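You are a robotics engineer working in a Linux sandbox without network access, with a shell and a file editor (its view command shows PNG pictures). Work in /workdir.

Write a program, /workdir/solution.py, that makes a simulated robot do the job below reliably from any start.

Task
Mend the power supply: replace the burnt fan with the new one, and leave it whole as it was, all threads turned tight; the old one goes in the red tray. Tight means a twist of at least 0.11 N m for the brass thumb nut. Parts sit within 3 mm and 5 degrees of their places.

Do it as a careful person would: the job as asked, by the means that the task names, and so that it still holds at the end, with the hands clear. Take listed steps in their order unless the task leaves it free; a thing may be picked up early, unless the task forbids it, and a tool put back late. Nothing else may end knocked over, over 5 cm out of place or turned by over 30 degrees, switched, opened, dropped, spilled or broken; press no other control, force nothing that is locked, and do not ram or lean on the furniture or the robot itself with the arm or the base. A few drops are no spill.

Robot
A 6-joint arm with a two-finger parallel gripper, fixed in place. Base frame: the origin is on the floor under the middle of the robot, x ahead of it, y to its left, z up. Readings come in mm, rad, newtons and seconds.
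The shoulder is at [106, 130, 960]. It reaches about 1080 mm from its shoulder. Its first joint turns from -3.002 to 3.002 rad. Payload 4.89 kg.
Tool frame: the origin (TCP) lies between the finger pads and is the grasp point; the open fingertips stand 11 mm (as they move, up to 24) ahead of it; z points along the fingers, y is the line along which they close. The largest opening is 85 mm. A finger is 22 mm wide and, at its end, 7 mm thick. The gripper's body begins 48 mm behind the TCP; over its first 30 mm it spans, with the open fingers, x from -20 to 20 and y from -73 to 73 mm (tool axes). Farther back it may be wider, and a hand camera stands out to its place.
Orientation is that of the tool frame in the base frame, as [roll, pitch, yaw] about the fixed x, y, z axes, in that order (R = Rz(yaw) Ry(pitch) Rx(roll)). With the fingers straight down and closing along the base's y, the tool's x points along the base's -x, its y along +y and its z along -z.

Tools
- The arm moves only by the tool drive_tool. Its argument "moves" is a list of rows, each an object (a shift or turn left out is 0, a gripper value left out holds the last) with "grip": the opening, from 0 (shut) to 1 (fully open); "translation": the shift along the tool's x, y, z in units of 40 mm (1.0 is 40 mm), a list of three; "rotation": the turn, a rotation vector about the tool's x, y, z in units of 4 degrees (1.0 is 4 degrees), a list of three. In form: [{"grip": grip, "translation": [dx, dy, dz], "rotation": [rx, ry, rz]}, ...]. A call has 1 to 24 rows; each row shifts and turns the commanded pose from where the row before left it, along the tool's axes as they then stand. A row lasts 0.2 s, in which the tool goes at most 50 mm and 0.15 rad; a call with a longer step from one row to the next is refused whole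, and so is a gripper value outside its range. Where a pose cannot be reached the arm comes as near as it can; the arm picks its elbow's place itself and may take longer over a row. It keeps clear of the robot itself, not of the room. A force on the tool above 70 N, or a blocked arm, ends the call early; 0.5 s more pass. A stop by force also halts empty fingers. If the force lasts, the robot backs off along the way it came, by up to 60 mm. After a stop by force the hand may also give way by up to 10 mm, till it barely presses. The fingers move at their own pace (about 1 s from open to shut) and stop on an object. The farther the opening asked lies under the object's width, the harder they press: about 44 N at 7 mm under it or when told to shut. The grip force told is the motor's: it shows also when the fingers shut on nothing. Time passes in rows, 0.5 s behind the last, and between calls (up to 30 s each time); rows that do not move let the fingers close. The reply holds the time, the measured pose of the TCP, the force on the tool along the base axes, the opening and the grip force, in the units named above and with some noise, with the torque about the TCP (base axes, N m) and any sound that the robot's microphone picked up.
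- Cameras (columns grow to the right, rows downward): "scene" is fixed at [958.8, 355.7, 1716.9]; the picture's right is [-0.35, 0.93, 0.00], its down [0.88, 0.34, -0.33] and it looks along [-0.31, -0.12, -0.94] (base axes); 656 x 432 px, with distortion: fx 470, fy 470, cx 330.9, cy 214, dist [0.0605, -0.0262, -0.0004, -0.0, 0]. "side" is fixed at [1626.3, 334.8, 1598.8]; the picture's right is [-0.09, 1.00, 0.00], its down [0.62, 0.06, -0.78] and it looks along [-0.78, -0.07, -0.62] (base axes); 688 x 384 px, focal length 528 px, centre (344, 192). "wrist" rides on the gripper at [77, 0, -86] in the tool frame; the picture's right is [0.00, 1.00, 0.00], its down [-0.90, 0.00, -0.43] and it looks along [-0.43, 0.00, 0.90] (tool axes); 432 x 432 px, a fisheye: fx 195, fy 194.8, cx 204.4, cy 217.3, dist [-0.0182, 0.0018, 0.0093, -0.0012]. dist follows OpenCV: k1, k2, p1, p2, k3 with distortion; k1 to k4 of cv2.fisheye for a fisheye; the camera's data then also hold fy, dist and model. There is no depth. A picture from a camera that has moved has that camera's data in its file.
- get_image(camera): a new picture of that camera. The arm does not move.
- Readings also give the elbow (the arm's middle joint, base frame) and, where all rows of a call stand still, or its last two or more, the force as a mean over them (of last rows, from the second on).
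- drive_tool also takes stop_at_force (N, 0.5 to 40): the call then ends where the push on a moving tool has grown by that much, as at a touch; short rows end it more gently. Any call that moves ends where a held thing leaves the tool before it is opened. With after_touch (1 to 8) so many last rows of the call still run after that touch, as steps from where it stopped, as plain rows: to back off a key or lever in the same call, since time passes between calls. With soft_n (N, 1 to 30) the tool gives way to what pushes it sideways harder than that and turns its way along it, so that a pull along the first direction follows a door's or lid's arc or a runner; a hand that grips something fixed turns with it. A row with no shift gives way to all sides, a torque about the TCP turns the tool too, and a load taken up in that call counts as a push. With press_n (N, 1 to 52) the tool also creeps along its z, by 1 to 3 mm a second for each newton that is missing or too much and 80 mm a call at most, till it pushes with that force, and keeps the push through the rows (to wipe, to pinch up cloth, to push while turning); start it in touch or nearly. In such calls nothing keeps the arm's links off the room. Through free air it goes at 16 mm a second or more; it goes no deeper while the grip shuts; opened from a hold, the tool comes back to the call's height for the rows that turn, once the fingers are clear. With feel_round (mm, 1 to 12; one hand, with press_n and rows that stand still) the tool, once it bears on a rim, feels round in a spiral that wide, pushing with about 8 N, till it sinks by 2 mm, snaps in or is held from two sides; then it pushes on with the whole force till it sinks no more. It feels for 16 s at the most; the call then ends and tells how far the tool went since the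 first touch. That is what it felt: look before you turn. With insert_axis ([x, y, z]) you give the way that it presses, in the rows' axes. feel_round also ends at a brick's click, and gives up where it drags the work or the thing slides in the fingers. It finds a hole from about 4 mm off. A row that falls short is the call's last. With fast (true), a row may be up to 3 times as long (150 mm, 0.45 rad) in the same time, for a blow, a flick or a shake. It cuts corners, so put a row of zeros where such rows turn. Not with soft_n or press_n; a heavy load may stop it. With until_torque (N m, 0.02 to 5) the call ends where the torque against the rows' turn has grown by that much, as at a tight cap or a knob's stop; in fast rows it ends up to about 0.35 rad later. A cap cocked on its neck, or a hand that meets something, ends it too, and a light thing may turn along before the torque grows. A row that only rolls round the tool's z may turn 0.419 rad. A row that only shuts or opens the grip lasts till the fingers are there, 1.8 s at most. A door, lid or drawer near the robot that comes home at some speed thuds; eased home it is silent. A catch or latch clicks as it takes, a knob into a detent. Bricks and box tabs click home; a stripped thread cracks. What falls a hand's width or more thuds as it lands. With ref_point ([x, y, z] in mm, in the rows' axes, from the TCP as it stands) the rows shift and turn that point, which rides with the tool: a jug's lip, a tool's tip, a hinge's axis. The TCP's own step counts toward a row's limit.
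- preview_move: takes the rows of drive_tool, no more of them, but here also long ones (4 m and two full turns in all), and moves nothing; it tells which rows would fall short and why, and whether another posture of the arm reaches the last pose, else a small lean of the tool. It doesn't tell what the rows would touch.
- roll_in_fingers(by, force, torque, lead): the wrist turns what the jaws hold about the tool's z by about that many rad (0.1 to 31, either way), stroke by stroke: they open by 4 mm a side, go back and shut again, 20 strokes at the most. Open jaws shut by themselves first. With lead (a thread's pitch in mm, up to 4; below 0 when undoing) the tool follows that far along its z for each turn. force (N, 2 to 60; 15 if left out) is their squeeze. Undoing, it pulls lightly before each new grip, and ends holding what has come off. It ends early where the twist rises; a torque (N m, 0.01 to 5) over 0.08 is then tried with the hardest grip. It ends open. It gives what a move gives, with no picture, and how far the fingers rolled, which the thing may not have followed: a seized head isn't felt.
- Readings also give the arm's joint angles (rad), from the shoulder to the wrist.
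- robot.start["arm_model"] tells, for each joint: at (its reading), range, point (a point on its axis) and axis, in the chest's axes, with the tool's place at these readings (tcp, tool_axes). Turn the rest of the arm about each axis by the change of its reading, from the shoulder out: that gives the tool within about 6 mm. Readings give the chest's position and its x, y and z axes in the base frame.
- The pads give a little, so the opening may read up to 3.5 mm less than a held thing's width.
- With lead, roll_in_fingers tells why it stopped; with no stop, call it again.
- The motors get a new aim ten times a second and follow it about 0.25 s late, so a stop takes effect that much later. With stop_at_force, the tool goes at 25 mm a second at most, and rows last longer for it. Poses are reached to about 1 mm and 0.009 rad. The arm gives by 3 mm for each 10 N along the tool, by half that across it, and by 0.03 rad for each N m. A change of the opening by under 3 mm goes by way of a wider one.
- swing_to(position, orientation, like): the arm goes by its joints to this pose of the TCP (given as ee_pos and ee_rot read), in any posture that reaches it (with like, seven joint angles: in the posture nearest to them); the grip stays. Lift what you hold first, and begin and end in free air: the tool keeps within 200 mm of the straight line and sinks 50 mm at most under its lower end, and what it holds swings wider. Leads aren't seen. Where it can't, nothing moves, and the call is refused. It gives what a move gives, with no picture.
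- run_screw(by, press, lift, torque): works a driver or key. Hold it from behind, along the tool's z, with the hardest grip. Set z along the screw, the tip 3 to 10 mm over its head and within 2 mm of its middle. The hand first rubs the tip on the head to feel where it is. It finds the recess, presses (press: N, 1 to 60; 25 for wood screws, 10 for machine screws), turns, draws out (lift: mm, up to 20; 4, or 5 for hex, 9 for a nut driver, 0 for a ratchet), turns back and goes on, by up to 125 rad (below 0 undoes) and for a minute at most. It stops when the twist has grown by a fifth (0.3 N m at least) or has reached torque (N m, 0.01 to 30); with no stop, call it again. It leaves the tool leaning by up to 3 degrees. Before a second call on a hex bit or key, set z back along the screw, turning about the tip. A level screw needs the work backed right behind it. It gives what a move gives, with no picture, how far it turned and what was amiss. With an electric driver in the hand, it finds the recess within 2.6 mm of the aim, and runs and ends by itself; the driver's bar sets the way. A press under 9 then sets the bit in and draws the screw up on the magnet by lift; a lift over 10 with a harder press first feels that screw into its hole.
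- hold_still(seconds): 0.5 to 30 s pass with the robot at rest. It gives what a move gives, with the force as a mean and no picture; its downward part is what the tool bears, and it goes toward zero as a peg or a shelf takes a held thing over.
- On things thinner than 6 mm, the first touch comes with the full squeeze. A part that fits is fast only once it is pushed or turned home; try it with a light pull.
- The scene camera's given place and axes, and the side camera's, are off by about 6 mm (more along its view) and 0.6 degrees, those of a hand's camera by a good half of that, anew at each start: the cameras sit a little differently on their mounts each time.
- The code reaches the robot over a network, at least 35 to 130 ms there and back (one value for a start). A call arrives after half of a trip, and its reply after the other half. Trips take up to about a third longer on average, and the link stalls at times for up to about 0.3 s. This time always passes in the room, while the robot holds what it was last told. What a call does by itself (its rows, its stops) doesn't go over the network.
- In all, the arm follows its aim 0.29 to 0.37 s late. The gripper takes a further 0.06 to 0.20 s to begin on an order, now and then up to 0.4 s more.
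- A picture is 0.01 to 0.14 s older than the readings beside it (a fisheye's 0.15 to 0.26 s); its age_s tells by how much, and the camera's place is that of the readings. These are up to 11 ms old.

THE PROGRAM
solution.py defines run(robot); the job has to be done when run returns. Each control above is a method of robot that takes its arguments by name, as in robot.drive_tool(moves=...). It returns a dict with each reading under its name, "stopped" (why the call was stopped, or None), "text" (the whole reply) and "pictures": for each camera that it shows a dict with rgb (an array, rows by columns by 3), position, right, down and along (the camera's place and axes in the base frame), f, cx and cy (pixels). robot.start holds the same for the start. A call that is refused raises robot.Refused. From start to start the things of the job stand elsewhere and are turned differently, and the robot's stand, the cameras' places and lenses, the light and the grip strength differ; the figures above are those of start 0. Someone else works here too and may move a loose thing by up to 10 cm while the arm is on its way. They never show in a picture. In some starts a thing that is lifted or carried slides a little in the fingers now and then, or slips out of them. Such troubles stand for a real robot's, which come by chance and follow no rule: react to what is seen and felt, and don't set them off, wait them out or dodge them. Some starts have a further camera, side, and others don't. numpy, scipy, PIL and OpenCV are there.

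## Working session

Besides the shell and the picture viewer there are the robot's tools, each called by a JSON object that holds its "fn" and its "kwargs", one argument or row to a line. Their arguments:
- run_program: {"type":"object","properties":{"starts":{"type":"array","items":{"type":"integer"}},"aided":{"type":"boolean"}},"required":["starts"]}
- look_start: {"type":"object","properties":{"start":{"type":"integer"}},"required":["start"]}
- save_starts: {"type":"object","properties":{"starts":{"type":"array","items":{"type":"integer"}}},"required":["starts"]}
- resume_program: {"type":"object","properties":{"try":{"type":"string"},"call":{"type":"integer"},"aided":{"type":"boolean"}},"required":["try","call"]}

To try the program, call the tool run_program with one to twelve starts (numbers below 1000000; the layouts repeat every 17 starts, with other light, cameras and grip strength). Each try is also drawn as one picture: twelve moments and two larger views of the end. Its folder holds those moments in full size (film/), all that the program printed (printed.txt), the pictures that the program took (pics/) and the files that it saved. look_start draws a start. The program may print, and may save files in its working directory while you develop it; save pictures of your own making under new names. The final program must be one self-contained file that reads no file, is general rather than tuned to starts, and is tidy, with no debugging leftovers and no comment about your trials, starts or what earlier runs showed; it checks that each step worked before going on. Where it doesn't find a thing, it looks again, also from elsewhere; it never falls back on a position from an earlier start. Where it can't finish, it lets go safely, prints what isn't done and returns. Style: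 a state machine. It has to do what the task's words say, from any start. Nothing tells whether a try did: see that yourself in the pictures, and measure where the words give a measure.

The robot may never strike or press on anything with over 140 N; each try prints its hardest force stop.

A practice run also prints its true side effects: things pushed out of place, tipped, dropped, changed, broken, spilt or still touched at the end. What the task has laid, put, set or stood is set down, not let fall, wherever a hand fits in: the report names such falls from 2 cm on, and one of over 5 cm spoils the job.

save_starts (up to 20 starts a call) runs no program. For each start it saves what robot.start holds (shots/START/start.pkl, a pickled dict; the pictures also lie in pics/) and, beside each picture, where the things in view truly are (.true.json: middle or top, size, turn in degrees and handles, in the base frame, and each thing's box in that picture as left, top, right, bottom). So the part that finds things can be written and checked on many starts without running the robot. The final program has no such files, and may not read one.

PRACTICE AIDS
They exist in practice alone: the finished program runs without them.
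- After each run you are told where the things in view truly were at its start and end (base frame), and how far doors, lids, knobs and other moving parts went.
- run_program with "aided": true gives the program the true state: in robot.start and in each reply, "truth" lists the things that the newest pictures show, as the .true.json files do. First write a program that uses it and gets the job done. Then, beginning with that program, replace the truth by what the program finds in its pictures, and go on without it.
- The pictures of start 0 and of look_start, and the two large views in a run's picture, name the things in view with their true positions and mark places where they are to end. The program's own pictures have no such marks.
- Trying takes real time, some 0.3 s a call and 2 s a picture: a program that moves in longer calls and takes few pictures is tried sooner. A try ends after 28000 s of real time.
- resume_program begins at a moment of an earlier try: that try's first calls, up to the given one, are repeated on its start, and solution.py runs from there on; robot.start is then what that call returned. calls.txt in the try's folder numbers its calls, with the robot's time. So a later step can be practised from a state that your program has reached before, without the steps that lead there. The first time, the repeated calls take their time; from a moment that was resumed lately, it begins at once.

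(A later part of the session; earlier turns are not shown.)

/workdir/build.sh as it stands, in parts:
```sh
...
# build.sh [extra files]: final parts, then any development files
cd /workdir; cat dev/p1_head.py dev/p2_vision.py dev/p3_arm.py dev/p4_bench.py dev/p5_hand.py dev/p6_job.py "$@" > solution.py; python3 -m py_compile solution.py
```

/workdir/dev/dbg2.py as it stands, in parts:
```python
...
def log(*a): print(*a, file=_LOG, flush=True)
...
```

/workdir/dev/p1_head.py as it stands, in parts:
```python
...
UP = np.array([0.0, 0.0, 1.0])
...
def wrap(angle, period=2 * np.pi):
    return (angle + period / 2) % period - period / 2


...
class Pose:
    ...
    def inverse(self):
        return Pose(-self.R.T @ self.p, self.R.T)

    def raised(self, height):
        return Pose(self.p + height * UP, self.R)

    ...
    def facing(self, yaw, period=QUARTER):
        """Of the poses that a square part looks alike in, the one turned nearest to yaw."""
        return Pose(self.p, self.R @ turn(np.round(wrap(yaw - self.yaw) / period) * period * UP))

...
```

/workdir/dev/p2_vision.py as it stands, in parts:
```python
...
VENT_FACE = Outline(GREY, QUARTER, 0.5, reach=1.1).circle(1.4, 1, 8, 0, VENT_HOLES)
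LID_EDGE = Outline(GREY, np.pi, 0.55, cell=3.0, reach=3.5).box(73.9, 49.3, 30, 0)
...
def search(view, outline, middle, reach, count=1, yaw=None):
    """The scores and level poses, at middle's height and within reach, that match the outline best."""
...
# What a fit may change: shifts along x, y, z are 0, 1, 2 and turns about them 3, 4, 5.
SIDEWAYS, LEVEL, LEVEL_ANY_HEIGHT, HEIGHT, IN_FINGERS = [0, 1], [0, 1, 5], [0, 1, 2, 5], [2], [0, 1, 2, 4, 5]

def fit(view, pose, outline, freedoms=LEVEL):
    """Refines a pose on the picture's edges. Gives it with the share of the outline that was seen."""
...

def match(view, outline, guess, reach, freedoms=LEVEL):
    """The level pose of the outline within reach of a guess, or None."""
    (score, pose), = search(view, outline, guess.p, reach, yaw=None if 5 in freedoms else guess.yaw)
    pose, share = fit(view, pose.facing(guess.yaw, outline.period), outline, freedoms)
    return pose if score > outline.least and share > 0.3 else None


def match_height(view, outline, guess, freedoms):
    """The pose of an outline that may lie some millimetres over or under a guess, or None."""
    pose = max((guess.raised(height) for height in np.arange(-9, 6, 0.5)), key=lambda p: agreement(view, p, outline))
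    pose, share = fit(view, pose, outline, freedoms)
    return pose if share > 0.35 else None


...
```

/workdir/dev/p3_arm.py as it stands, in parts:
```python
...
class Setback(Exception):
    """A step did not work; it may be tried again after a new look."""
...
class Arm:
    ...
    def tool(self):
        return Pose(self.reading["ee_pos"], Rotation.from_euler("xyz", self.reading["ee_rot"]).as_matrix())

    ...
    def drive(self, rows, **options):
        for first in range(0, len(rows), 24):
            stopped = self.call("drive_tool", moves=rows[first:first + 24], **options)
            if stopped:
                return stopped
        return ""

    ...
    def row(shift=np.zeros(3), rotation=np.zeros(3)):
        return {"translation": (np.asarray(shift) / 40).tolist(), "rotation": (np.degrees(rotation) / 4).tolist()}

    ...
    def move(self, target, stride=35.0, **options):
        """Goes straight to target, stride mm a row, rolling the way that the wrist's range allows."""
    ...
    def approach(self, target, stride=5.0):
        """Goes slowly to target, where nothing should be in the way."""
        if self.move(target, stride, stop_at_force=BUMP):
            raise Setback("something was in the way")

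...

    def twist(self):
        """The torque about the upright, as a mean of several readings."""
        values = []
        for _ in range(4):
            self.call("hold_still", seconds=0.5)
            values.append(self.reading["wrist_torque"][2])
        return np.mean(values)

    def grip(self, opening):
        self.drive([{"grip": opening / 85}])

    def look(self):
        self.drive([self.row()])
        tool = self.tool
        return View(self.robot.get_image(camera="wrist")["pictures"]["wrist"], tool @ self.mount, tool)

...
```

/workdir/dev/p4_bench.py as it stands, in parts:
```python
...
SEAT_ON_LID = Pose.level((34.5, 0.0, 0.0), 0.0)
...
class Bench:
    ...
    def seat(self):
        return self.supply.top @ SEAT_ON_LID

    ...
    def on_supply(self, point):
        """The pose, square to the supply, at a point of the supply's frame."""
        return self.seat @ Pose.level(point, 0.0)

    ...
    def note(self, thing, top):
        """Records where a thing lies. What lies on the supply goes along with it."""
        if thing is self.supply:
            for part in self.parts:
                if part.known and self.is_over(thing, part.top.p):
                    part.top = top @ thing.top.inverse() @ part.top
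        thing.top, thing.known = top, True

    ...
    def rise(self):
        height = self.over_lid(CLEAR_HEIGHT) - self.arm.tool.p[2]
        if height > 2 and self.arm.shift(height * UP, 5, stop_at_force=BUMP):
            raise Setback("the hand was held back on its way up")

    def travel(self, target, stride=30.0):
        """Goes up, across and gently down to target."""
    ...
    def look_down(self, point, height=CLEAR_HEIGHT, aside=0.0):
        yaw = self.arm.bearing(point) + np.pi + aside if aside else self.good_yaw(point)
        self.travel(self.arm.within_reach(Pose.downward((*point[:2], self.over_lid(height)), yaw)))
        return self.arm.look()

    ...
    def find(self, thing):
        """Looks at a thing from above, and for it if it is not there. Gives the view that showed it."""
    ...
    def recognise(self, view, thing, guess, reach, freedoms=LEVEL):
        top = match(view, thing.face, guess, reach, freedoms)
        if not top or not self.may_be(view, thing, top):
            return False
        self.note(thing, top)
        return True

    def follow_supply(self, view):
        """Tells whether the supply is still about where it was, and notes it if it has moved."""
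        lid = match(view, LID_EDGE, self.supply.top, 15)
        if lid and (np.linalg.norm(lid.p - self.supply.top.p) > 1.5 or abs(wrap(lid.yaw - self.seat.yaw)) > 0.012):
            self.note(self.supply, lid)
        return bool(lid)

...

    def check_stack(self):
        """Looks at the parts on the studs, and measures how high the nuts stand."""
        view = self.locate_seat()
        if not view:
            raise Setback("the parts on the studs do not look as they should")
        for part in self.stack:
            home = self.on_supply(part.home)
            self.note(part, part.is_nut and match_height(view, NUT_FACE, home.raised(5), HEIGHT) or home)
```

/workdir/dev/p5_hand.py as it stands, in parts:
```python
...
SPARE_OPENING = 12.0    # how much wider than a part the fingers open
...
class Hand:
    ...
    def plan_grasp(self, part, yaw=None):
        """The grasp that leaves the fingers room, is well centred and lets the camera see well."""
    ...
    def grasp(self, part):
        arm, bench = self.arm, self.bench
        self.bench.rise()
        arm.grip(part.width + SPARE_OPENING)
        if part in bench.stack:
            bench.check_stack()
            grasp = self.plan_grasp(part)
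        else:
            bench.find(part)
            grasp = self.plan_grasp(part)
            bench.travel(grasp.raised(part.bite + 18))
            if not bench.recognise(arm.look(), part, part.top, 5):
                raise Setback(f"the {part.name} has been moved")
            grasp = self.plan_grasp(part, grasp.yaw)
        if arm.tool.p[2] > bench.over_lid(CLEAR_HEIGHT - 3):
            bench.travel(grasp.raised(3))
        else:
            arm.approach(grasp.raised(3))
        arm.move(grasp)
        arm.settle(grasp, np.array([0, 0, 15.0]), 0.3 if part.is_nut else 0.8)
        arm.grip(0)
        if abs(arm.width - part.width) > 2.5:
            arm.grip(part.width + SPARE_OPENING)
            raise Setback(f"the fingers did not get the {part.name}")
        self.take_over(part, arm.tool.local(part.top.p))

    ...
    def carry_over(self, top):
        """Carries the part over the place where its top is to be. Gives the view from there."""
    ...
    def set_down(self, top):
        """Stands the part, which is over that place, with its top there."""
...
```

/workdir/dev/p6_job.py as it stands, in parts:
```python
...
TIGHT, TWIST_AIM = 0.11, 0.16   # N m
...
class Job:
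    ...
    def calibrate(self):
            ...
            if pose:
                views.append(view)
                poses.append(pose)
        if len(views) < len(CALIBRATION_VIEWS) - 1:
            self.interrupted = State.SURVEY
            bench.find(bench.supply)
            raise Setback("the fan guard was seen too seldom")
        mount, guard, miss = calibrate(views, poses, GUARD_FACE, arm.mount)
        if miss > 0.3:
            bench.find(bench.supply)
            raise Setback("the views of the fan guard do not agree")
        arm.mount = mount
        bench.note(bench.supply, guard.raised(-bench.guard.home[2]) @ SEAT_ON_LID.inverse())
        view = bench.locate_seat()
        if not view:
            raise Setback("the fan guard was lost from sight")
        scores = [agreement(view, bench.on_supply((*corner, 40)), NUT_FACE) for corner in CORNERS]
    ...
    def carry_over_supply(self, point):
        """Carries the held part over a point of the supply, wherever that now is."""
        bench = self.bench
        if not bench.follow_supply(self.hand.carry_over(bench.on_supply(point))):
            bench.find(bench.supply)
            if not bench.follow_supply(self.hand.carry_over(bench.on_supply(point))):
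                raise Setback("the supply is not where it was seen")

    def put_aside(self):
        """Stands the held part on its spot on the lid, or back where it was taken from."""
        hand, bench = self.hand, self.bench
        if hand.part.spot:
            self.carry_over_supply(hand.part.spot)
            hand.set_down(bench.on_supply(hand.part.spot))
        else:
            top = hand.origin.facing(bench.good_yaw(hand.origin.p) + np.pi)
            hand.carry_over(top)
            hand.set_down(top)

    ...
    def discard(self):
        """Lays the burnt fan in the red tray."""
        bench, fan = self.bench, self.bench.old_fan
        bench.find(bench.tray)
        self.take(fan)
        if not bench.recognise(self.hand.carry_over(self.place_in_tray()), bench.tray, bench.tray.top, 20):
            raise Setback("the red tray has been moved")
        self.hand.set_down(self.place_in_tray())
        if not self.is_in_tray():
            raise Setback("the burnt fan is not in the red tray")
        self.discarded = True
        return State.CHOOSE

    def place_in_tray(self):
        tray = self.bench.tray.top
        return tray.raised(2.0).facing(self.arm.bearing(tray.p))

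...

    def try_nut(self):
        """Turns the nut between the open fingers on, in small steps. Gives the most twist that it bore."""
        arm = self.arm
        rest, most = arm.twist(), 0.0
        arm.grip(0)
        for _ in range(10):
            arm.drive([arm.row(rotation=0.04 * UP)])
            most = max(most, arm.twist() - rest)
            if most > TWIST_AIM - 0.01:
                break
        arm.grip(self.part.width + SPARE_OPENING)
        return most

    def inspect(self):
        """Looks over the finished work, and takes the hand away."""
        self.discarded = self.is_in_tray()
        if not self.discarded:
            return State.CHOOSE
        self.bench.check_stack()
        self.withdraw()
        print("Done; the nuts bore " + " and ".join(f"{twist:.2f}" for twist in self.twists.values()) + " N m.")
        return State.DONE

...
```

View /workdir/v/a.png

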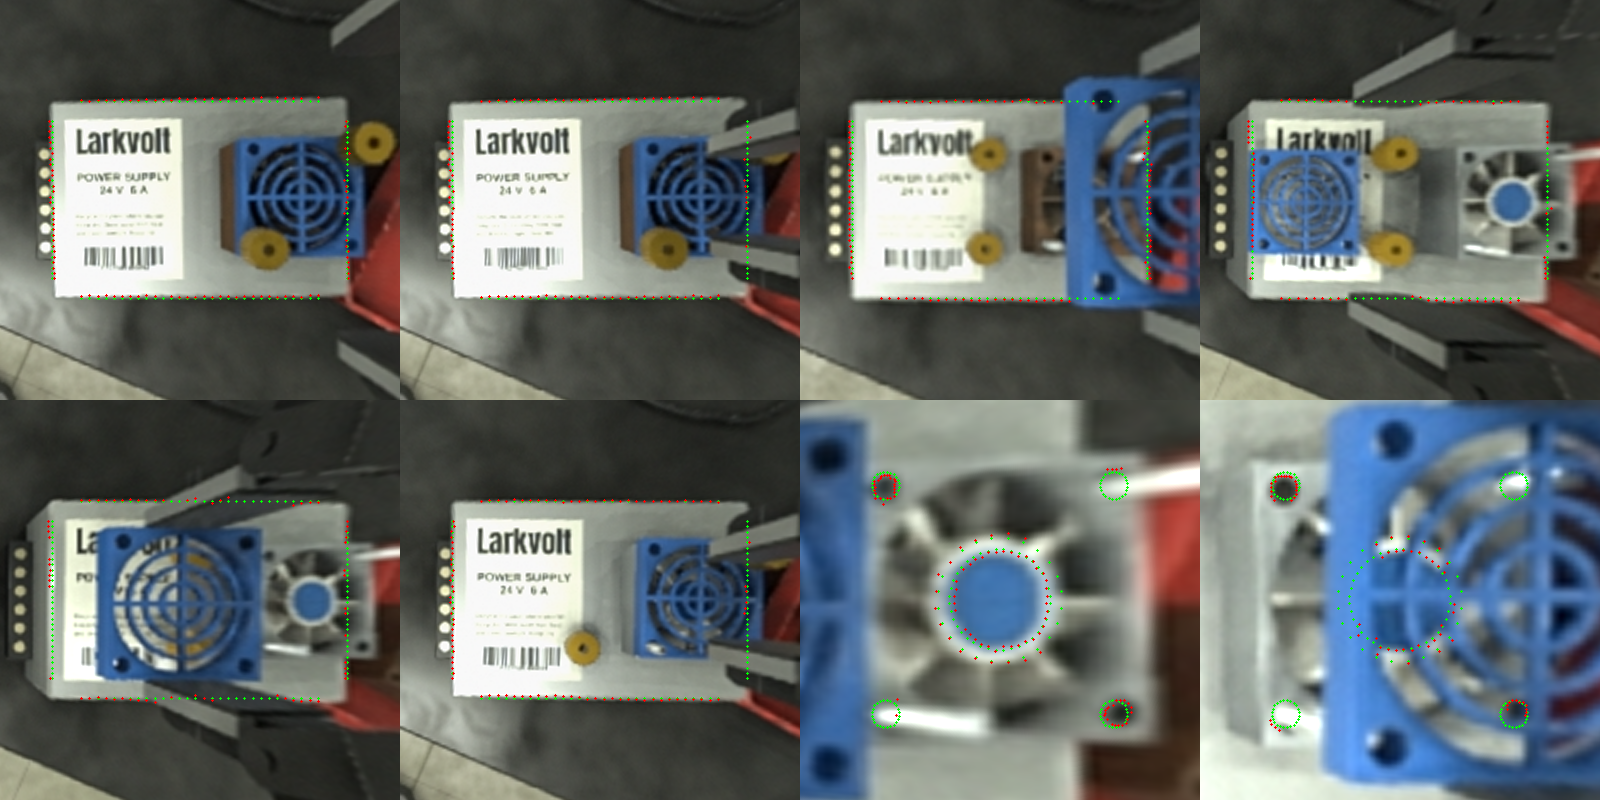

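```bash
cd /workdir; python3 - <<'E'
def sub(f,a,b,n=1):
    s=open(f).read(); assert s.count(a)>=1,(f,a); open(f,'w').write(s.replace(a,b))
def between(f,a,b,new):
    s=open(f).read(); i=s.index(a); j=s.index(b,i); open(f,'w').write(s[:i]+new+s[j:])
between('dev/p2_vision.py','def match(view','def match_height','''def match(view, outline, guess, reach, freedoms=LEVEL, any_yaw=True):
    """The level pose of the outline within reach of a guess, or None."""
    (score, pose), = search(view, outline, guess.p, reach, yaw=None if any_yaw else guess.yaw)
    pose, share = fit(view, pose.facing(guess.yaw, outline.period), outline, freedoms)
    return pose if score > outline.least * (1.0 if any_yaw else 0.75) and share > 0.3 else None


''')
sub('dev/p2_vision.py','SIDEWAYS, LEVEL, LEVEL_ANY_HEIGHT, HEIGHT, IN_FINGERS = [0, 1], [0, 1, 5]','LEVEL, LEVEL_ANY_HEIGHT, HEIGHT, IN_FINGERS = [0, 1, 5]')
between('dev/p3_arm.py','    def twist(self)','    def grip(','')
between('dev/p4_bench.py','    def follow_supply','    def check_stack','''    def supply_is_there(self, view):
        (_, lid), = search(view, LID_EDGE, self.supply.top.p, 110)
        return np.linalg.norm(lid.p - self.supply.top.p) < 11 and abs(wrap(lid.yaw - self.seat.yaw, np.pi)) < 0.08

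    def locate_seat(self):
        """Measures the seat by what lies on it. Gives the view, or None if that is not as it should be."""
        squares = [part for part in self.stack if not part.is_nut]
        face, height = (squares[-1].face, squares[-1].home[2]) if squares else (VENT_FACE, 0.0)
        self.rise()
        self.arm.grip(62)
        for aside in (0.0, 1.0, -1.0):
            view = self.look_down(self.seat.p, aside=aside)
            if not self.supply_is_there(view):
                self.find(self.supply)
                view = self.look_down(self.seat.p, aside=aside)
            top = match(view, face, self.seat.raised(height), 11, any_yaw=False)
            if top:
                self.note(self.supply, top.raised(-height) @ SEAT_ON_LID.inverse())
                return view
        return None

''')
between('dev/p5_hand.py','        self.bench.rise()\n        arm.grip(part.width','        arm.move(grasp)\n','''        if part in bench.stack:
            bench.check_stack()
            grasp = self.plan_grasp(part)
            arm.grip(part.width + SPARE_OPENING)
            bench.travel(grasp.raised(3))
        else:
            bench.find(part)
            grasp = self.plan_grasp(part)
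            arm.grip(part.width + SPARE_OPENING)
            bench.travel(grasp.raised(part.bite + 18))
            if not bench.recognise(arm.look(), part, part.top, 5):
                raise Setback(f"the {part.name} has been moved")
            grasp = self.plan_grasp(part, grasp.yaw)
            arm.approach(grasp.raised(3))
''')
between('dev/p6_job.py','        if not bench.follow_supply(self.hand.carry_over','    def put_aside','''        if not bench.supply_is_there(self.hand.carry_over(bench.on_supply(point))):
            bench.find(bench.supply)
            raise Setback("the supply has been moved")

''')
between('dev/p6_job.py','        if not bench.recognise(self.hand.carry_over(self.place_in_tray())','        self.hand.set_down(self.place_in_tray())','''        if not bench.recognise(self.hand.carry_over(self.place_in_tray()), bench.tray, bench.tray.top, 110):
            raise Setback("the red tray has been moved")
        if np.linalg.norm((self.arm.tool.p - bench.tray.top.p)[:2]) > 10:
            self.hand.carry_over(self.place_in_tray())
''')
between('dev/p6_job.py','    def try_nut','    def inspect','''    def try_nut(self):
        """Turns the nut between the open fingers on in small steps. Gives the twist it bore twice running."""
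        arm = self.arm
        arm.grip(0)
        last = borne = 0.0
        for _ in range(12):
            arm.drive([arm.row(rotation=0.04 * UP)])
            twist = arm.reading["wrist_torque"][2]
            borne, last = max(borne, min(twist, last)), twist
            if borne >= TWIST_AIM:
                break
        arm.grip(self.part.width + SPARE_OPENING)
        return borne

''')
sub('dev/p6_job.py','if miss > 0.3:','if miss > 0.42:')
E
./build.sh dev/dbg2.py
cat > dev/rep.sh <<'E'
#!/bin/sh
# rep.sh run-number: short report of each start
cd /workdir; for d in $(ls -d runs/$1_start* | sort -t t -k3 -n); do echo "== $d: $(grep -E '^CALIB' $d/log.txt | cut -c1-110) | $(tail -1 $d/printed.txt | cut -c1-150)"; grep -E "^SETBACK" $d/log.txt | cut -c9-200; done
E
chmod +x dev/rep.sh
```

```text
(no output)
```

{"fn": "run_program", "kwargs": {
  "starts": [1,2,3,4,5,6,7,8,9,14,15,16],
  "aided": true
}}

```text
start 1: the program ran to its end; ended at 1074 s after 448 calls; force stops 0; side effects: none; picture: runs/013_start1/film.png
truly, at the start (base frame, mm): power supply module middle [717.0, 519.0, 791.0], turned -48.0 degrees; new fan middle [497.0, 603.0, 760.0], turned -44.0 degrees; blue fan guard middle [745.0, 488.0, 822.0], turned -48.0 degrees; brass thumb nut middle [717.0, 490.0, 832.0], turned -48.0 degrees; brass thumb nut middle [773.0, 487.0, 832.0], turned -48.0 degrees; burnt fan middle [745.0, 488.0, 808.0], turned -48.0 degrees; red tray top [855.0, 419.0, 754.0], turned -29.0 degrees
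truly, at the end (base frame, mm): power supply module middle [717.0, 519.0, 791.0], turned -48.0 degrees; new fan middle [497.0, 603.0, 760.0], turned -44.0 degrees; blue fan guard middle [745.0, 488.0, 822.0], turned -48.0 degrees; brass thumb nut middle [698.0, 507.0, 804.0], turned 133.0 degrees; brass thumb nut middle [730.0, 535.0, 804.0], turned 133.0 degrees; burnt fan middle [745.0, 488.0, 808.0], turned -48.0 degrees; red tray top [855.0, 419.0, 754.0], turned -29.0 degrees
truly, parts that move: station power switch turns from -12 (shut) to 12 (open) degrees: -12 at the start, -12 to -12 on the way, -12 at the end; temperature dial turns from -125 (shut) to 125 (open) degrees: -125 at the start, -125 to -125 on the way, -125 at the end
PARK: the outer thumb nut was not found
PARK: the outer thumb nut was not found
PARK: the outer thumb nut was not found
PARK: the outer thumb nut was not found
PARK: the outer thumb nut was not found
PARK: the outer thumb nut was not found
Not done: the burnt fan is not in the red tray; the new fan is not fitted; the outer thumb nut is not fitted; the inner thumb nut is not fitted; the outer thumb nut is not known to be tight; the inner thumb nut is not known to be tight.

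start 2: the program ran to its end; ended at 736 s after 248 calls; force stops 0; side effects: none; picture: runs/013_start2/film.png
truly, at the start (base frame, mm): power supply module middle [659.0, 522.0, 791.0], turned -44.0 degrees; new fan middle [566.0, 644.0, 760.0], turned -134.0 degrees; blue fan guard middle [689.0, 493.0, 822.0], turned -44.0 degrees; brass thumb nut middle [661.0, 492.0, 832.0], turned -44.0 degrees; brass thumb nut middle [717.0, 493.0, 832.0], turned -44.0 degrees; burnt fan middle [689.0, 493.0, 808.0], turned -44.0 degrees; red tray top [722.0, 349.0, 754.0], turned -41.0 degrees
truly, at the end (base frame, mm): power supply module middle [659.0, 522.0, 791.0], turned -44.0 degrees; new fan middle [566.0, 644.0, 760.0], turned -134.0 degrees; blue fan guard middle [689.0, 493.0, 822.0], turned -44.0 degrees; brass thumb nut middle [643.0, 509.0, 804.0], turned -44.0 degrees; brass thumb nut middle [675.0, 539.0, 804.0], turned 136.0 degrees; burnt fan middle [689.0, 493.0, 808.0], turned -44.0 degrees; red tray top [722.0, 349.0, 754.0], turned -41.0 degrees; soldering iron middle [652.0, 787.0, 789.0], turned 45.0 degrees; solder reel middle [681.0, 713.0, 761.0], turned 45.0 degrees; iron stand middle [660.0, 795.0, 779.0], turned -45.0 degrees; iron cord middle [751.0, 650.0, 755.0]; brass wool tip cleaner middle [755.0, 786.0, 763.0], turned -45.0 degrees; cleaning dish middle [659.0, 897.0, 760.0], turned -45.0 degrees; new glass fuse middle [787.0, 855.0, 757.0], turned -45.0 degrees; double a battery middle [768.0, 913.0, 761.0], turned -45.0 degrees; nine volt battery middle [821.0, 883.0, 778.0], turned -45.0 degrees
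truly, parts that move: temperature dial turns from -125 (shut) to 125 (open) degrees: -125 at the start, -125 to -125 on the way, -125 at the end; station power switch turns from -12 (shut) to 12 (open) degrees: -12 at the start, -12 to -12 on the way, -12 at the end
PARK: the outer thumb nut was not found
PARK: the outer thumb nut was not found
PARK: the outer thumb nut does not stand where it was put
PARK: the outer thumb nut has been moved
PARK: the outer thumb nut has been moved
PARK: the outer thumb nut has been moved
Not done: the burnt fan is not in the red tray; the new fan is not fitted; the outer thumb nut is not fitted; the inner thumb nut is not fitted; the outer thumb nut is not known to be tight; the inner thumb nut is not known to be tight.

start 3: the program ran to its end; ended at 546 s after 154 calls; force stops 0; side effects: none; picture: runs/013_start3/film.png
truly, at the start (base frame, mm): power supply module middle [591.0, 567.0, 791.0], turned -31.0 degrees; new fan middle [404.0, 730.0, 760.0], turned 124.0 degrees; blue fan guard middle [628.0, 545.0, 822.0], turned -31.0 degrees; brass thumb nut middle [600.0, 538.0, 832.0], turned -31.0 degrees; brass thumb nut middle [655.0, 552.0, 832.0], turned -31.0 degrees; burnt fan middle [628.0, 545.0, 808.0], turned -31.0 degrees; red tray top [702.0, 398.0, 754.0], turned -30.0 degrees
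truly, at the end (base frame, mm): power supply module middle [592.0, 566.0, 791.0], turned -31.0 degrees; new fan middle [404.0, 730.0, 760.0], turned 124.0 degrees; blue fan guard middle [571.0, 571.0, 810.0], turned -35.0 degrees; brass thumb nut middle [579.0, 550.0, 804.0], turned 148.0 degrees; brass thumb nut middle [603.0, 586.0, 804.0], turned 148.0 degrees; burnt fan middle [628.0, 545.0, 808.0], turned -31.0 degrees; red tray top [702.0, 398.0, 754.0], turned -30.0 degrees; red tray middle [702.0, 398.0, 761.0], turned -30.0 degrees; iron cord middle [751.0, 720.0, 755.0]; solder reel middle [681.0, 783.0, 761.0], turned 45.0 degrees; soldering iron middle [652.0, 857.0, 789.0], turned 45.0 degrees; iron stand middle [660.0, 865.0, 779.0], turned -45.0 degrees; soldering station plug middle [926.0, 594.0, 792.0], turned -45.0 degrees; soldering station cord middle [898.0, 669.0, 765.0]; brass wool tip cleaner middle [755.0, 857.0, 763.0], turned -45.0 degrees; station power switch middle [908.0, 817.0, 809.0], turned to -12.0 degrees (shut -12.0, open 12.0)
truly, parts that move: station power switch turns from -12 (shut) to 12 (open) degrees: -12 at the start, -12 to -12 on the way, -12 at the end; temperature dial turns from -125 (shut) to 125 (open) degrees: -125 at the start, -125 to -125 on the way, -125 at the end
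PARK: the supply has been moved
RECOVER: the supply has been moved
RECOVER: the supply has been moved
RECOVER: the supply has been moved
RECOVER: the supply has been moved
RECOVER: the supply has been moved
Not done: the burnt fan is not in the red tray; the new fan is not fitted; the fan guard is not fitted; the outer thumb nut is not fitted; the inner thumb nut is not fitted; the outer thumb nut is not known to be tight; the inner thumb nut is not known to be tight.

start 4: the program ran to its end; ended at 1063 s after 341 calls; force stops 0; side effects: none; picture: runs/013_start4/film.png
truly, at the start (base frame, mm): power supply module middle [673.0, 532.0, 791.0], turned -28.0 degrees; new fan middle [496.0, 723.0, 760.0], turned 47.0 degrees; blue fan guard middle [711.0, 512.0, 822.0], turned -28.0 degrees; brass thumb nut middle [683.0, 504.0, 832.0], turned -28.0 degrees; brass thumb nut middle [738.0, 520.0, 832.0], turned -28.0 degrees; burnt fan middle [711.0, 512.0, 808.0], turned -28.0 degrees; red tray top [783.0, 399.0, 754.0], turned -45.0 degrees
truly, at the end (base frame, mm): power supply module middle [674.0, 531.0, 791.0], turned -28.0 degrees; new fan middle [711.0, 512.0, 808.0], turned -28.0 degrees; blue fan guard middle [711.0, 512.0, 822.0], turned -29.0 degrees; brass thumb nut middle [684.0, 503.0, 832.0], turned 114.0 degrees; brass thumb nut middle [738.0, 519.0, 832.0], turned 91.0 degrees; burnt fan middle [784.0, 399.0, 764.0], turned 46.0 degrees; red tray top [783.0, 399.0, 754.0], turned -45.0 degrees; red tray middle [783.0, 399.0, 761.0], turned -45.0 degrees; iron cord middle [786.0, 685.0, 755.0]; soldering station plug middle [962.0, 559.0, 792.0], turned -45.0 degrees; solder reel middle [717.0, 748.0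, 761.0], turned 45.0 degrees; soldering station cord middle [933.0, 634.0, 765.0]; soldering iron middle [688.0, 822.0, 789.0], turned 45.0 degrees; iron stand middle [696.0, 830.0, 779.0], turned -45.0 degrees; brass wool tip cleaner middle [791.0, 822.0, 763.0], turned -45.0 degrees; station power switch middle [943.0, 782.0, 809.0], turned to -12.0 degrees (shut -12.0, open 12.0)
truly, parts that move: station power switch turns from -12 (shut) to 12 (open) degrees: -12 at the start, -12 to -12 on the way, -12 at the end; temperature dial turns from -125 (shut) to 125 (open) degrees: -125 at the start, -125 to -125 on the way, -125 at the end
Done; the nuts bore 0.16 and 0.17 N m.

start 5: the program ran to its end; ended at 1287 s after 495 calls; force stops 0; side effects: none; picture: runs/013_start5/film.png
truly, at the start (base frame, mm): power supply module middle [577.0, 544.0, 791.0], turned -49.0 degrees; new fan middle [524.0, 698.0, 760.0], turned 86.0 degrees; blue fan guard middle [605.0, 512.0, 822.0], turned -49.0 degrees; brass thumb nut middle [576.0, 514.0, 832.0], turned -49.0 degrees; brass thumb nut middle [633.0, 510.0, 832.0], turned -49.0 degrees; burnt fan middle [605.0, 512.0, 808.0], turned -49.0 degrees; red tray top [785.0, 456.0, 754.0], turned -47.0 degrees; red tray middle [785.0, 456.0, 761.0], turned -47.0 degrees
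truly, at the end (base frame, mm): power supply module middle [576.0, 542.0, 791.0], turned -52.0 degrees; new fan middle [603.0, 509.0, 808.0], turned -52.0 degrees; blue fan guard middle [602.0, 509.0, 822.0], turned -52.0 degrees; brass thumb nut middle [574.0, 512.0, 832.0], turned 87.0 degrees; brass thumb nut middle [630.0, 506.0, 832.0], turned 91.0 degrees; burnt fan middle [783.0, 455.0, 764.0], turned 43.0 degrees; red tray top [785.0, 456.0, 754.0], turned -47.0 degrees; red tray middle [785.0, 456.0, 761.0], turned -47.0 degrees; iron cord middle [751.0, 720.0, 755.0]; solder reel middle [681.0, 783.0, 761.0], turned 45.0 degrees; soldering iron middle [652.0, 857.0, 789.0], turned 45.0 degrees; soldering station plug middle [926.0, 594.0, 792.0], turned -45.0 degrees; soldering station cord middle [898.0, 669.0, 765.0]; iron stand middle [660.0, 865.0, 779.0], turned -45.0 degrees; brass wool tip cleaner middle [755.0, 857.0, 763.0], turned -45.0 degrees
truly, parts that move: top grey drawer unit drawer slides from 0 (shut) to 455 (open) mm: 0 at the start, 0 to 0 on the way, 0 at the end; station power switch turns from -12 (shut) to 12 (open) degrees: -12 at the start, -12 to -12 on the way, -12 at the end; temperature dial turns from -125 (shut) to 125 (open) degrees: -125 at the start, -125 to -125 on the way, -125 at the end
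PARK: the outer thumb nut does not stand where it was put
PARK: the outer thumb nut has been moved
FIT: the supply has been moved
FIT: the inner thumb nut has been moved
FIT: the inner thumb nut has been moved
Done; the nuts bore 0.16 and 0.19 N m.

start 6: the program ran to its end; ended at 950 s after 354 calls; force stops 0; side effects: none; picture: runs/013_start6/film.png
truly, at the start (base frame, mm): power supply module middle [908.0, -87.0, 791.0], turned -128.0 degrees; new fan middle [939.0, 168.0, 760.0], turned 42.0 degrees; blue fan guard middle [882.0, -120.0, 822.0], turned -128.0 degrees; brass thumb nut middle [878.0, -92.0, 832.0], turned -128.0 degrees; brass thumb nut middle [885.0, -148.0, 832.0], turned -128.0 degrees; burnt fan middle [882.0, -120.0, 808.0], turned -128.0 degrees; red tray top [939.0, -278.0, 754.0], turned -87.0 degrees
truly, at the end (base frame, mm): power supply module middle [907.0, -87.0, 791.0], turned -129.0 degrees; new fan middle [881.0, -120.0, 808.0], turned -129.0 degrees; blue fan guard middle [882.0, -120.0, 822.0], turned -129.0 degrees; brass thumb nut middle [891.0, -72.0, 804.0], turned 51.0 degrees; brass thumb nut middle [884.0, -148.0, 832.0], turned 9.0 degrees; burnt fan middle [937.0, -279.0, 764.0], turned 3.0 degrees; red tray top [939.0, -278.0, 754.0], turned -87.0 degrees; red tray middle [939.0, -278.0, 761.0], turned -87.0 degrees; solder reel middle [1136.0, 22.0, 761.0], turned 0.0 degrees; iron cord middle [1140.0, -72.0, 755.0]; soldering iron middle [1168.0, 95.0, 789.0], turned 0.0 degrees; iron stand middle [1179.0, 95.0, 779.0], turned -90.0 degrees; soldering station plug middle [1175.0, -285.0, 792.0], turned -90.0 degrees; soldering station cord middle [1208.0, -212.0, 765.0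]; brass wool tip cleaner middle [1240.0, 22.0, 763.0], turned -90.0 degrees
truly, parts that move: station power switch turns from -12 (shut) to 12 (open) degrees: -12 at the start, -12 to -12 on the way, -12 at the end; top grey drawer unit drawer slides from 0 (shut) to 455 (open) mm: 0 at the start, 0 to 0 on the way, 0 at the end; temperature dial turns from -125 (shut) to 125 (open) degrees: -125 at the start, -125 to -125 on the way, -125 at the end
PARK: the supply has been moved
FIT: the inner thumb nut has been moved
FIT: the inner thumb nut has been moved
FIT: the inner thumb nut has been moved
FIT: the inner thumb nut has been moved
FIT: the inner thumb nut has been moved
FIT: the inner thumb nut has been moved
Not done: the inner thumb nut is not fitted; the inner thumb nut is not known to be tight.

start 7: the program ran to its end; ended at 756 s after 291 calls; force stops 0; side effects: none; picture: runs/013_start7/film.png
truly, at the start (base frame, mm): power supply module middle [592.0, 570.0, 791.0], turned -55.0 degrees; new fan middle [527.0, 734.0, 760.0], turned -108.0 degrees; blue fan guard middle [616.0, 536.0, 822.0], turned -55.0 degrees; brass thumb nut middle [588.0, 541.0, 832.0], turned -55.0 degrees; brass thumb nut middle [644.0, 531.0, 832.0], turned -55.0 degrees; burnt fan middle [616.0, 536.0, 808.0], turned -55.0 degrees; red tray top [759.0, 459.0, 754.0], turned -29.0 degrees
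truly, at the end (base frame, mm): power supply module middle [592.0, 570.0, 791.0], turned -55.0 degrees; new fan middle [538.0, 722.0, 760.0], turned -117.0 degrees; blue fan guard middle [569.0, 606.0, 802.0], turned -55.0 degrees; brass thumb nut middle [574.0, 558.0, 804.0], turned 125.0 degrees; brass thumb nut middle [609.0, 584.0, 804.0], turned 125.0 degrees; burnt fan middle [759.0, 459.0, 764.0], turned 60.0 degrees; red tray top [759.0, 459.0, 754.0], turned -29.0 degrees; soldering iron middle [652.0, 858.0, 789.0], turned 45.0 degrees; solder reel middle [681.0, 784.0, 761.0], turned 45.0 degrees; iron stand middle [660.0, 866.0, 779.0], turned -45.0 degrees; iron cord middle [751.0, 721.0, 755.0]; brass wool tip cleaner middle [755.0, 857.0, 763.0], turned -45.0 degrees; cleaning dish middle [659.0, 968.0, 760.0], turned -45.0 degrees; new switcher chip middle [754.0, 958.0, 756.0], turned -35.0 degrees; new switcher chip middle [737.0, 975.0, 756.0], turned -45.0 degrees; player top cover middle [535.0, 1073.0, 765.0], turned -50.0 degrees
truly, parts that move: station power switch turns from -12 (shut) to 12 (open) degrees: -12 at the start, -12 to -12 on the way, -12 at the end; temperature dial turns from -125 (shut) to 125 (open) degrees: -125 at the start, -125 to -125 on the way, -125 at the end
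FIT: something was in the way
FIT: the supply has been moved
FIT: the supply has been moved
FIT: the part slipped out of the fingers
FIT: the supply has been moved
RECOVER: the part slipped out of the fingers
Not done: the new fan is not fitted; the fan guard is not fitted; the outer thumb nut is not fitted; the inner thumb nut is not fitted; the outer thumb nut is not known to be tight; the inner thumb nut is not known to be tight.

start 8: the program ran to its end; ended at 1609 s after 428 calls; force stops 0; side effects: none; picture: runs/013_start8/film.png
truly, at the start (base frame, mm): power supply module middle [706.0, 430.0, 791.0], turned -54.0 degrees; new fan middle [486.0, 627.0, 760.0], turned 84.0 degrees; blue fan guard middle [731.0, 396.0, 822.0], turned -54.0 degrees; brass thumb nut middle [703.0, 400.0, 832.0], turned -54.0 degrees; brass thumb nut middle [759.0, 392.0, 832.0], turned -54.0 degrees; burnt fan middle [731.0, 396.0, 808.0], turned -54.0 degrees; red tray top [847.0, 335.0, 754.0], turned -42.0 degrees
truly, at the end (base frame, mm): power supply module middle [703.0, 422.0, 791.0], turned -59.0 degrees; new fan middle [724.0, 387.0, 808.0], turned -59.0 degrees; blue fan guard middle [725.0, 387.0, 822.0], turned -59.0 degrees; brass thumb nut middle [697.0, 393.0, 832.0], turned 157.0 degrees; brass thumb nut middle [752.0, 379.0, 832.0], turned -41.0 degrees; burnt fan middle [845.0, 335.0, 764.0], turned 49.0 degrees; red tray top [847.0, 335.0, 754.0], turned -42.0 degrees; red tray middle [847.0, 335.0, 761.0], turned -42.0 degrees; iron cord middle [857.0, 615.0, 755.0]; solder reel middle [787.0, 677.0, 761.0], turned 45.0 degrees; soldering station plug middle [1032.0, 488.0, 792.0], turned -45.0 degrees; soldering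 iron middle [758.0, 752.0, 789.0], turned 45.0 degrees; soldering station cord middle [1004.0, 564.0, 765.0]; iron stand middle [766.0, 760.0, 779.0], turned -45.0 degrees; brass wool tip cleaner middle [861.0, 751.0, 763.0], turned -45.0 degrees
truly, parts that move: station power switch turns from -12 (shut) to 12 (open) degrees: -12 at the start, -12 to -12 on the way, -12 at the end; top grey drawer unit drawer slides from 0 (shut) to 455 (open) mm: 0 at the start, 0 to 0 on the way, 0 at the end
Done; the nuts bore 0.15 and 0.19 N m.

start 9: the program ran to its end; ended at 585 s after 176 calls; force stops 0; side effects: none; picture: runs/013_start9/film.png
truly, at the start (base frame, mm): power supply module middle [543.0, 513.0, 791.0], turned -31.0 degrees; new fan middle [452.0, 759.0, 760.0], turned -32.0 degrees; blue fan guard middle [579.0, 491.0, 822.0], turned -31.0 degrees; brass thumb nut middle [552.0, 484.0, 832.0], turned -31.0 degrees; brass thumb nut middle [607.0, 498.0, 832.0], turned -31.0 degrees; burnt fan middle [579.0, 491.0, 808.0], turned -31.0 degrees; red tray top [723.0, 441.0, 754.0], turned -55.0 degrees
truly, at the end (base frame, mm): power supply module middle [543.0, 512.0, 791.0], turned -31.0 degrees; new fan middle [452.0, 759.0, 760.0], turned -32.0 degrees; blue fan guard middle [538.0, 506.0, 819.0], turned -8.0 degrees; brass thumb nut middle [531.0, 495.0, 804.0], turned 149.0 degrees; brass thumb nut middle [553.0, 532.0, 804.0], turned 149.0 degrees; burnt fan middle [579.0, 491.0, 808.0], turned -31.0 degrees; red tray top [723.0, 441.0, 754.0], turned -55.0 degrees; red tray middle [723.0, 441.0, 761.0], turned -55.0 degrees; iron cord middle [715.0, 685.0, 755.0]; solder reel middle [646.0, 748.0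, 761.0], turned 45.0 degrees; soldering iron middle [617.0, 822.0, 789.0], turned 45.0 degrees; soldering station plug middle [891.0, 559.0, 792.0], turned -45.0 degrees; iron stand middle [625.0, 830.0, 779.0], turned -45.0 degrees; soldering station cord middle [863.0, 634.0, 765.0]; brass wool tip cleaner middle [720.0, 822.0, 763.0], turned -45.0 degrees; station power switch middle [872.0, 782.0, 809.0], turned to -12.0 degrees (shut -12.0, open 12.0)
truly, parts that move: station power switch turns from -12 (shut) to 12 (open) degrees: -12 at the start, -12 to -12 on the way, -12 at the end; top grey drawer unit drawer slides from 0 (shut) to 455 (open) mm: 0 at the start, 0 to 0 on the way, 0 at the end; temperature dial turns from -125 (shut) to 125 (open) degrees: -125 at the start, -125 to -125 on the way, -125 at the end
PARK: the supply has been moved
RECOVER: the supply has been moved
RECOVER: the supply has been moved
RECOVER: the supply has been moved
RECOVER: the supply has been moved
RECOVER: the supply has been moved
Not done: the burnt fan is not in the red tray; the new fan is not fitted; the fan guard is not fitted; the outer thumb nut is not fitted; the inner thumb nut is not fitted; the outer thumb nut is not known to be tight; the inner thumb nut is not known to be tight.

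start 14: the program ran to its end; ended at 1143 s after 470 calls; force stops 0; side effects: none; picture: runs/013_start14/film.png
truly, at the start (base frame, mm): power supply module middle [641.0, 512.0, 791.0], turned -27.0 degrees; new fan middle [567.0, 420.0, 760.0], turned -136.0 degrees; blue fan guard middle [678.0, 492.0, 822.0], turned -27.0 degrees; brass thumb nut middle [651.0, 484.0, 832.0], turned -27.0 degrees; brass thumb nut middle [705.0, 501.0, 832.0], turned -27.0 degrees; burnt fan middle [678.0, 492.0, 808.0], turned -27.0 degrees; red tray top [823.0, 357.0, 754.0], turned -42.0 degrees
truly, at the end (base frame, mm): power supply module middle [641.0, 509.0, 791.0], turned -28.0 degrees; new fan middle [678.0, 490.0, 808.0], turned 152.0 degrees; blue fan guard middle [679.0, 490.0, 822.0], turned -28.0 degrees; brass thumb nut middle [631.0, 494.0, 804.0], turned 154.0 degrees; brass thumb nut middle [705.0, 498.0, 832.0], turned 58.0 degrees; burnt fan middle [820.0, 358.0, 764.0], turned 48.0 degrees; red tray top [823.0, 357.0, 754.0], turned -42.0 degrees; iron cord middle [786.0, 614.0, 755.0]; red tray middle [823.0, 357.0, 761.0], turned -42.0 degrees; solder reel middle [717.0, 677.0, 761.0], turned 45.0 degrees; soldering station plug middle [962.0, 488.0, 792.0], turned -45.0 degrees; soldering station cord middle [933.0, 563.0, 765.0]; soldering iron middle [688.0, 751.0, 789.0], turned 45.0 degrees; brass wool tip cleaner middle [791.0, 751.0, 763.0], turned -45.0 degrees; iron stand middle [696.0, 759.0, 779.0], turned -45.0 degrees; station power switch middle [943.0, 711.0, 809.0], turned to -12.0 degrees (shut -12.0, open 12.0)
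truly, parts that move: station power switch turns from -12 (shut) to 12 (open) degrees: -12 at the start, -12 to -12 on the way, -12 at the end; temperature dial turns from -125 (shut) to 125 (open) degrees: -125 at the start, -125 to -125 on the way, -125 at the end; top grey drawer unit drawer slides from 0 (shut) to 455 (open) mm: 0 at the start, 0 to 0 on the way, 0 at the end
FIT: the outer thumb nut has been moved
FIT: the outer thumb nut has been moved
FIT: the outer thumb nut has been moved
FIT: the outer thumb nut has been moved
FIT: the fingers did not get the inner thumb nut
FIT: the fingers did not get the inner thumb nut
FIT: the fingers did not get the inner thumb nut
FIT: the inner thumb nut has been moved
FIT: the fingers did not get the inner thumb nut
FIT: the fingers did not get the inner thumb nut
Not done: the inner thumb nut is not fitted; the inner thumb nut is not known to be tight.

start 15: the program ran to its end; ended at 36 s after 34 calls; force stops 0; side effects: none; picture: runs/013_start15/film.png
truly, at the start (base frame, mm): power supply module middle [572.0, 597.0, 791.0], turned -6.0 degrees; new fan middle [431.0, 795.0, 760.0], turned 61.0 degrees; blue fan guard middle [614.0, 593.0, 822.0], turned -6.0 degrees; brass thumb nut middle [592.0, 575.0, 832.0], turned -6.0 degrees; brass thumb nut middle [636.0, 611.0, 832.0], turned -6.0 degrees; burnt fan middle [614.0, 593.0, 808.0], turned -6.0 degrees; red tray top [722.0, 488.0, 754.0], turned -41.0 degrees
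truly, at the end (base frame, mm): power supply module middle [572.0, 597.0, 791.0], turned -6.0 degrees; new fan middle [431.0, 795.0, 760.0], turned 61.0 degrees; blue fan guard middle [614.0, 593.0, 822.0], turned -6.0 degrees; brass thumb nut middle [592.0, 575.0, 832.0], turned -6.0 degrees; brass thumb nut middle [636.0, 611.0, 832.0], turned -6.0 degrees; burnt fan middle [614.0, 593.0, 808.0], turned -6.0 degrees; red tray top [722.0, 488.0, 754.0], turned -41.0 degrees; red tray middle [722.0, 488.0, 761.0], turned -41.0 degrees; iron cord middle [716.0, 756.0, 755.0]; solder reel middle [646.0, 819.0, 761.0], turned 45.0 degrees; soldering iron middle [617.0, 893.0, 789.0], turned 45.0 degrees; soldering station plug middle [891.0, 629.0, 792.0], turned -45.0 degrees; soldering station cord middle [863.0, 705.0, 765.0]; iron stand middle [625.0, 901.0, 779.0], turned -45.0 degrees; brass wool tip cleaner middle [720.0, 892.0, 763.0], turned -45.0 degrees; station power switch middle [873.0, 853.0, 809.0], turned to -12.0 degrees (shut -12.0, open 12.0)
truly, parts that move: station power switch turns from -12 (shut) to 12 (open) degrees: -12 at the start, -12 to -12 on the way, -12 at the end
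CALIBRATE: the fan guard was seen too seldom
RECOVER: drive_tool was refused: 1.0035294117647058 is not a number from 0 to 1
RECOVER: drive_tool was refused: 1.0035294117647058 is not a number from 0 to 1
RECOVER: drive_tool was refused: 1.0035294117647058 is not a number from 0 to 1
RECOVER: drive_tool was refused: 1.0035294117647058 is not a number from 0 to 1
RECOVER: drive_tool was refused: 1.0035294117647058 is not a number from 0 to 1
Not done: the burnt fan is not in the red tray; the new fan is not fitted; the outer thumb nut is not known to be tight; the inner thumb nut is not known to be tight.

start 16: the program ran to its end; ended at 1070 s after 318 calls; force stops 0; side effects: none; picture: runs/013_start16/film.png
truly, at the start (base frame, mm): power supply module middle [703.0, 510.0, 791.0], turned -13.0 degrees; new fan middle [655.0, 669.0, 760.0], turned -16.0 degrees; blue fan guard middle [744.0, 500.0, 822.0], turned -13.0 degrees; brass thumb nut middle [720.0, 485.0, 832.0], turned -13.0 degrees; brass thumb nut middle [768.0, 515.0, 832.0], turned -13.0 degrees; burnt fan middle [744.0, 500.0, 808.0], turned -13.0 degrees; red tray top [892.0, 438.0, 754.0], turned -39.0 degrees
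truly, at the end (base frame, mm): power supply module middle [702.0, 510.0, 791.0], turned -13.0 degrees; new fan middle [743.0, 500.0, 808.0], turned -103.0 degrees; blue fan guard middle [743.0, 501.0, 822.0], turned -13.0 degrees; brass thumb nut middle [719.0, 485.0, 832.0], turned 131.0 degrees; brass thumb nut middle [767.0, 515.0, 832.0], turned 125.0 degrees; burnt fan middle [891.0, 434.0, 764.0], turned 51.0 degrees; red tray top [892.0, 437.0, 754.0], turned -39.0 degrees; red tray middle [892.0, 437.0, 761.0], turned -39.0 degrees; iron cord middle [857.0, 685.0, 755.0]; solder reel middle [787.0, 748.0, 761.0], turned 45.0 degrees; soldering station plug middle [1032.0, 559.0, 792.0], turned -45.0 degrees; soldering iron middle [758.0, 822.0, 789.0], turned 45.0 degrees; soldering station cord middle [1004.0, 634.0, 765.0]; iron stand middle [767.0, 830.0, 779.0], turned -45.0 degrees; brass wool tip cleaner middle [861.0, 822.0, 763.0], turned -45.0 degrees; station power switch middle [1014.0, 782.0, 809.0], turned to -12.0 degrees (shut -12.0, open 12.0)
truly, parts that move: station power switch turns from -12 (shut) to 12 (open) degrees: -12 at the start, -12 to -12 on the way, -12 at the end; top grey drawer unit drawer slides from 0 (shut) to 455 (open) mm: 0 at the start, 0 to 0 on the way, 0 at the end; temperature dial turns from -125 (shut) to 125 (open) degrees: -125 at the start, -125 to -125 on the way, -125 at the end
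Done; the nuts bore 0.21 and 0.18 N m.
```

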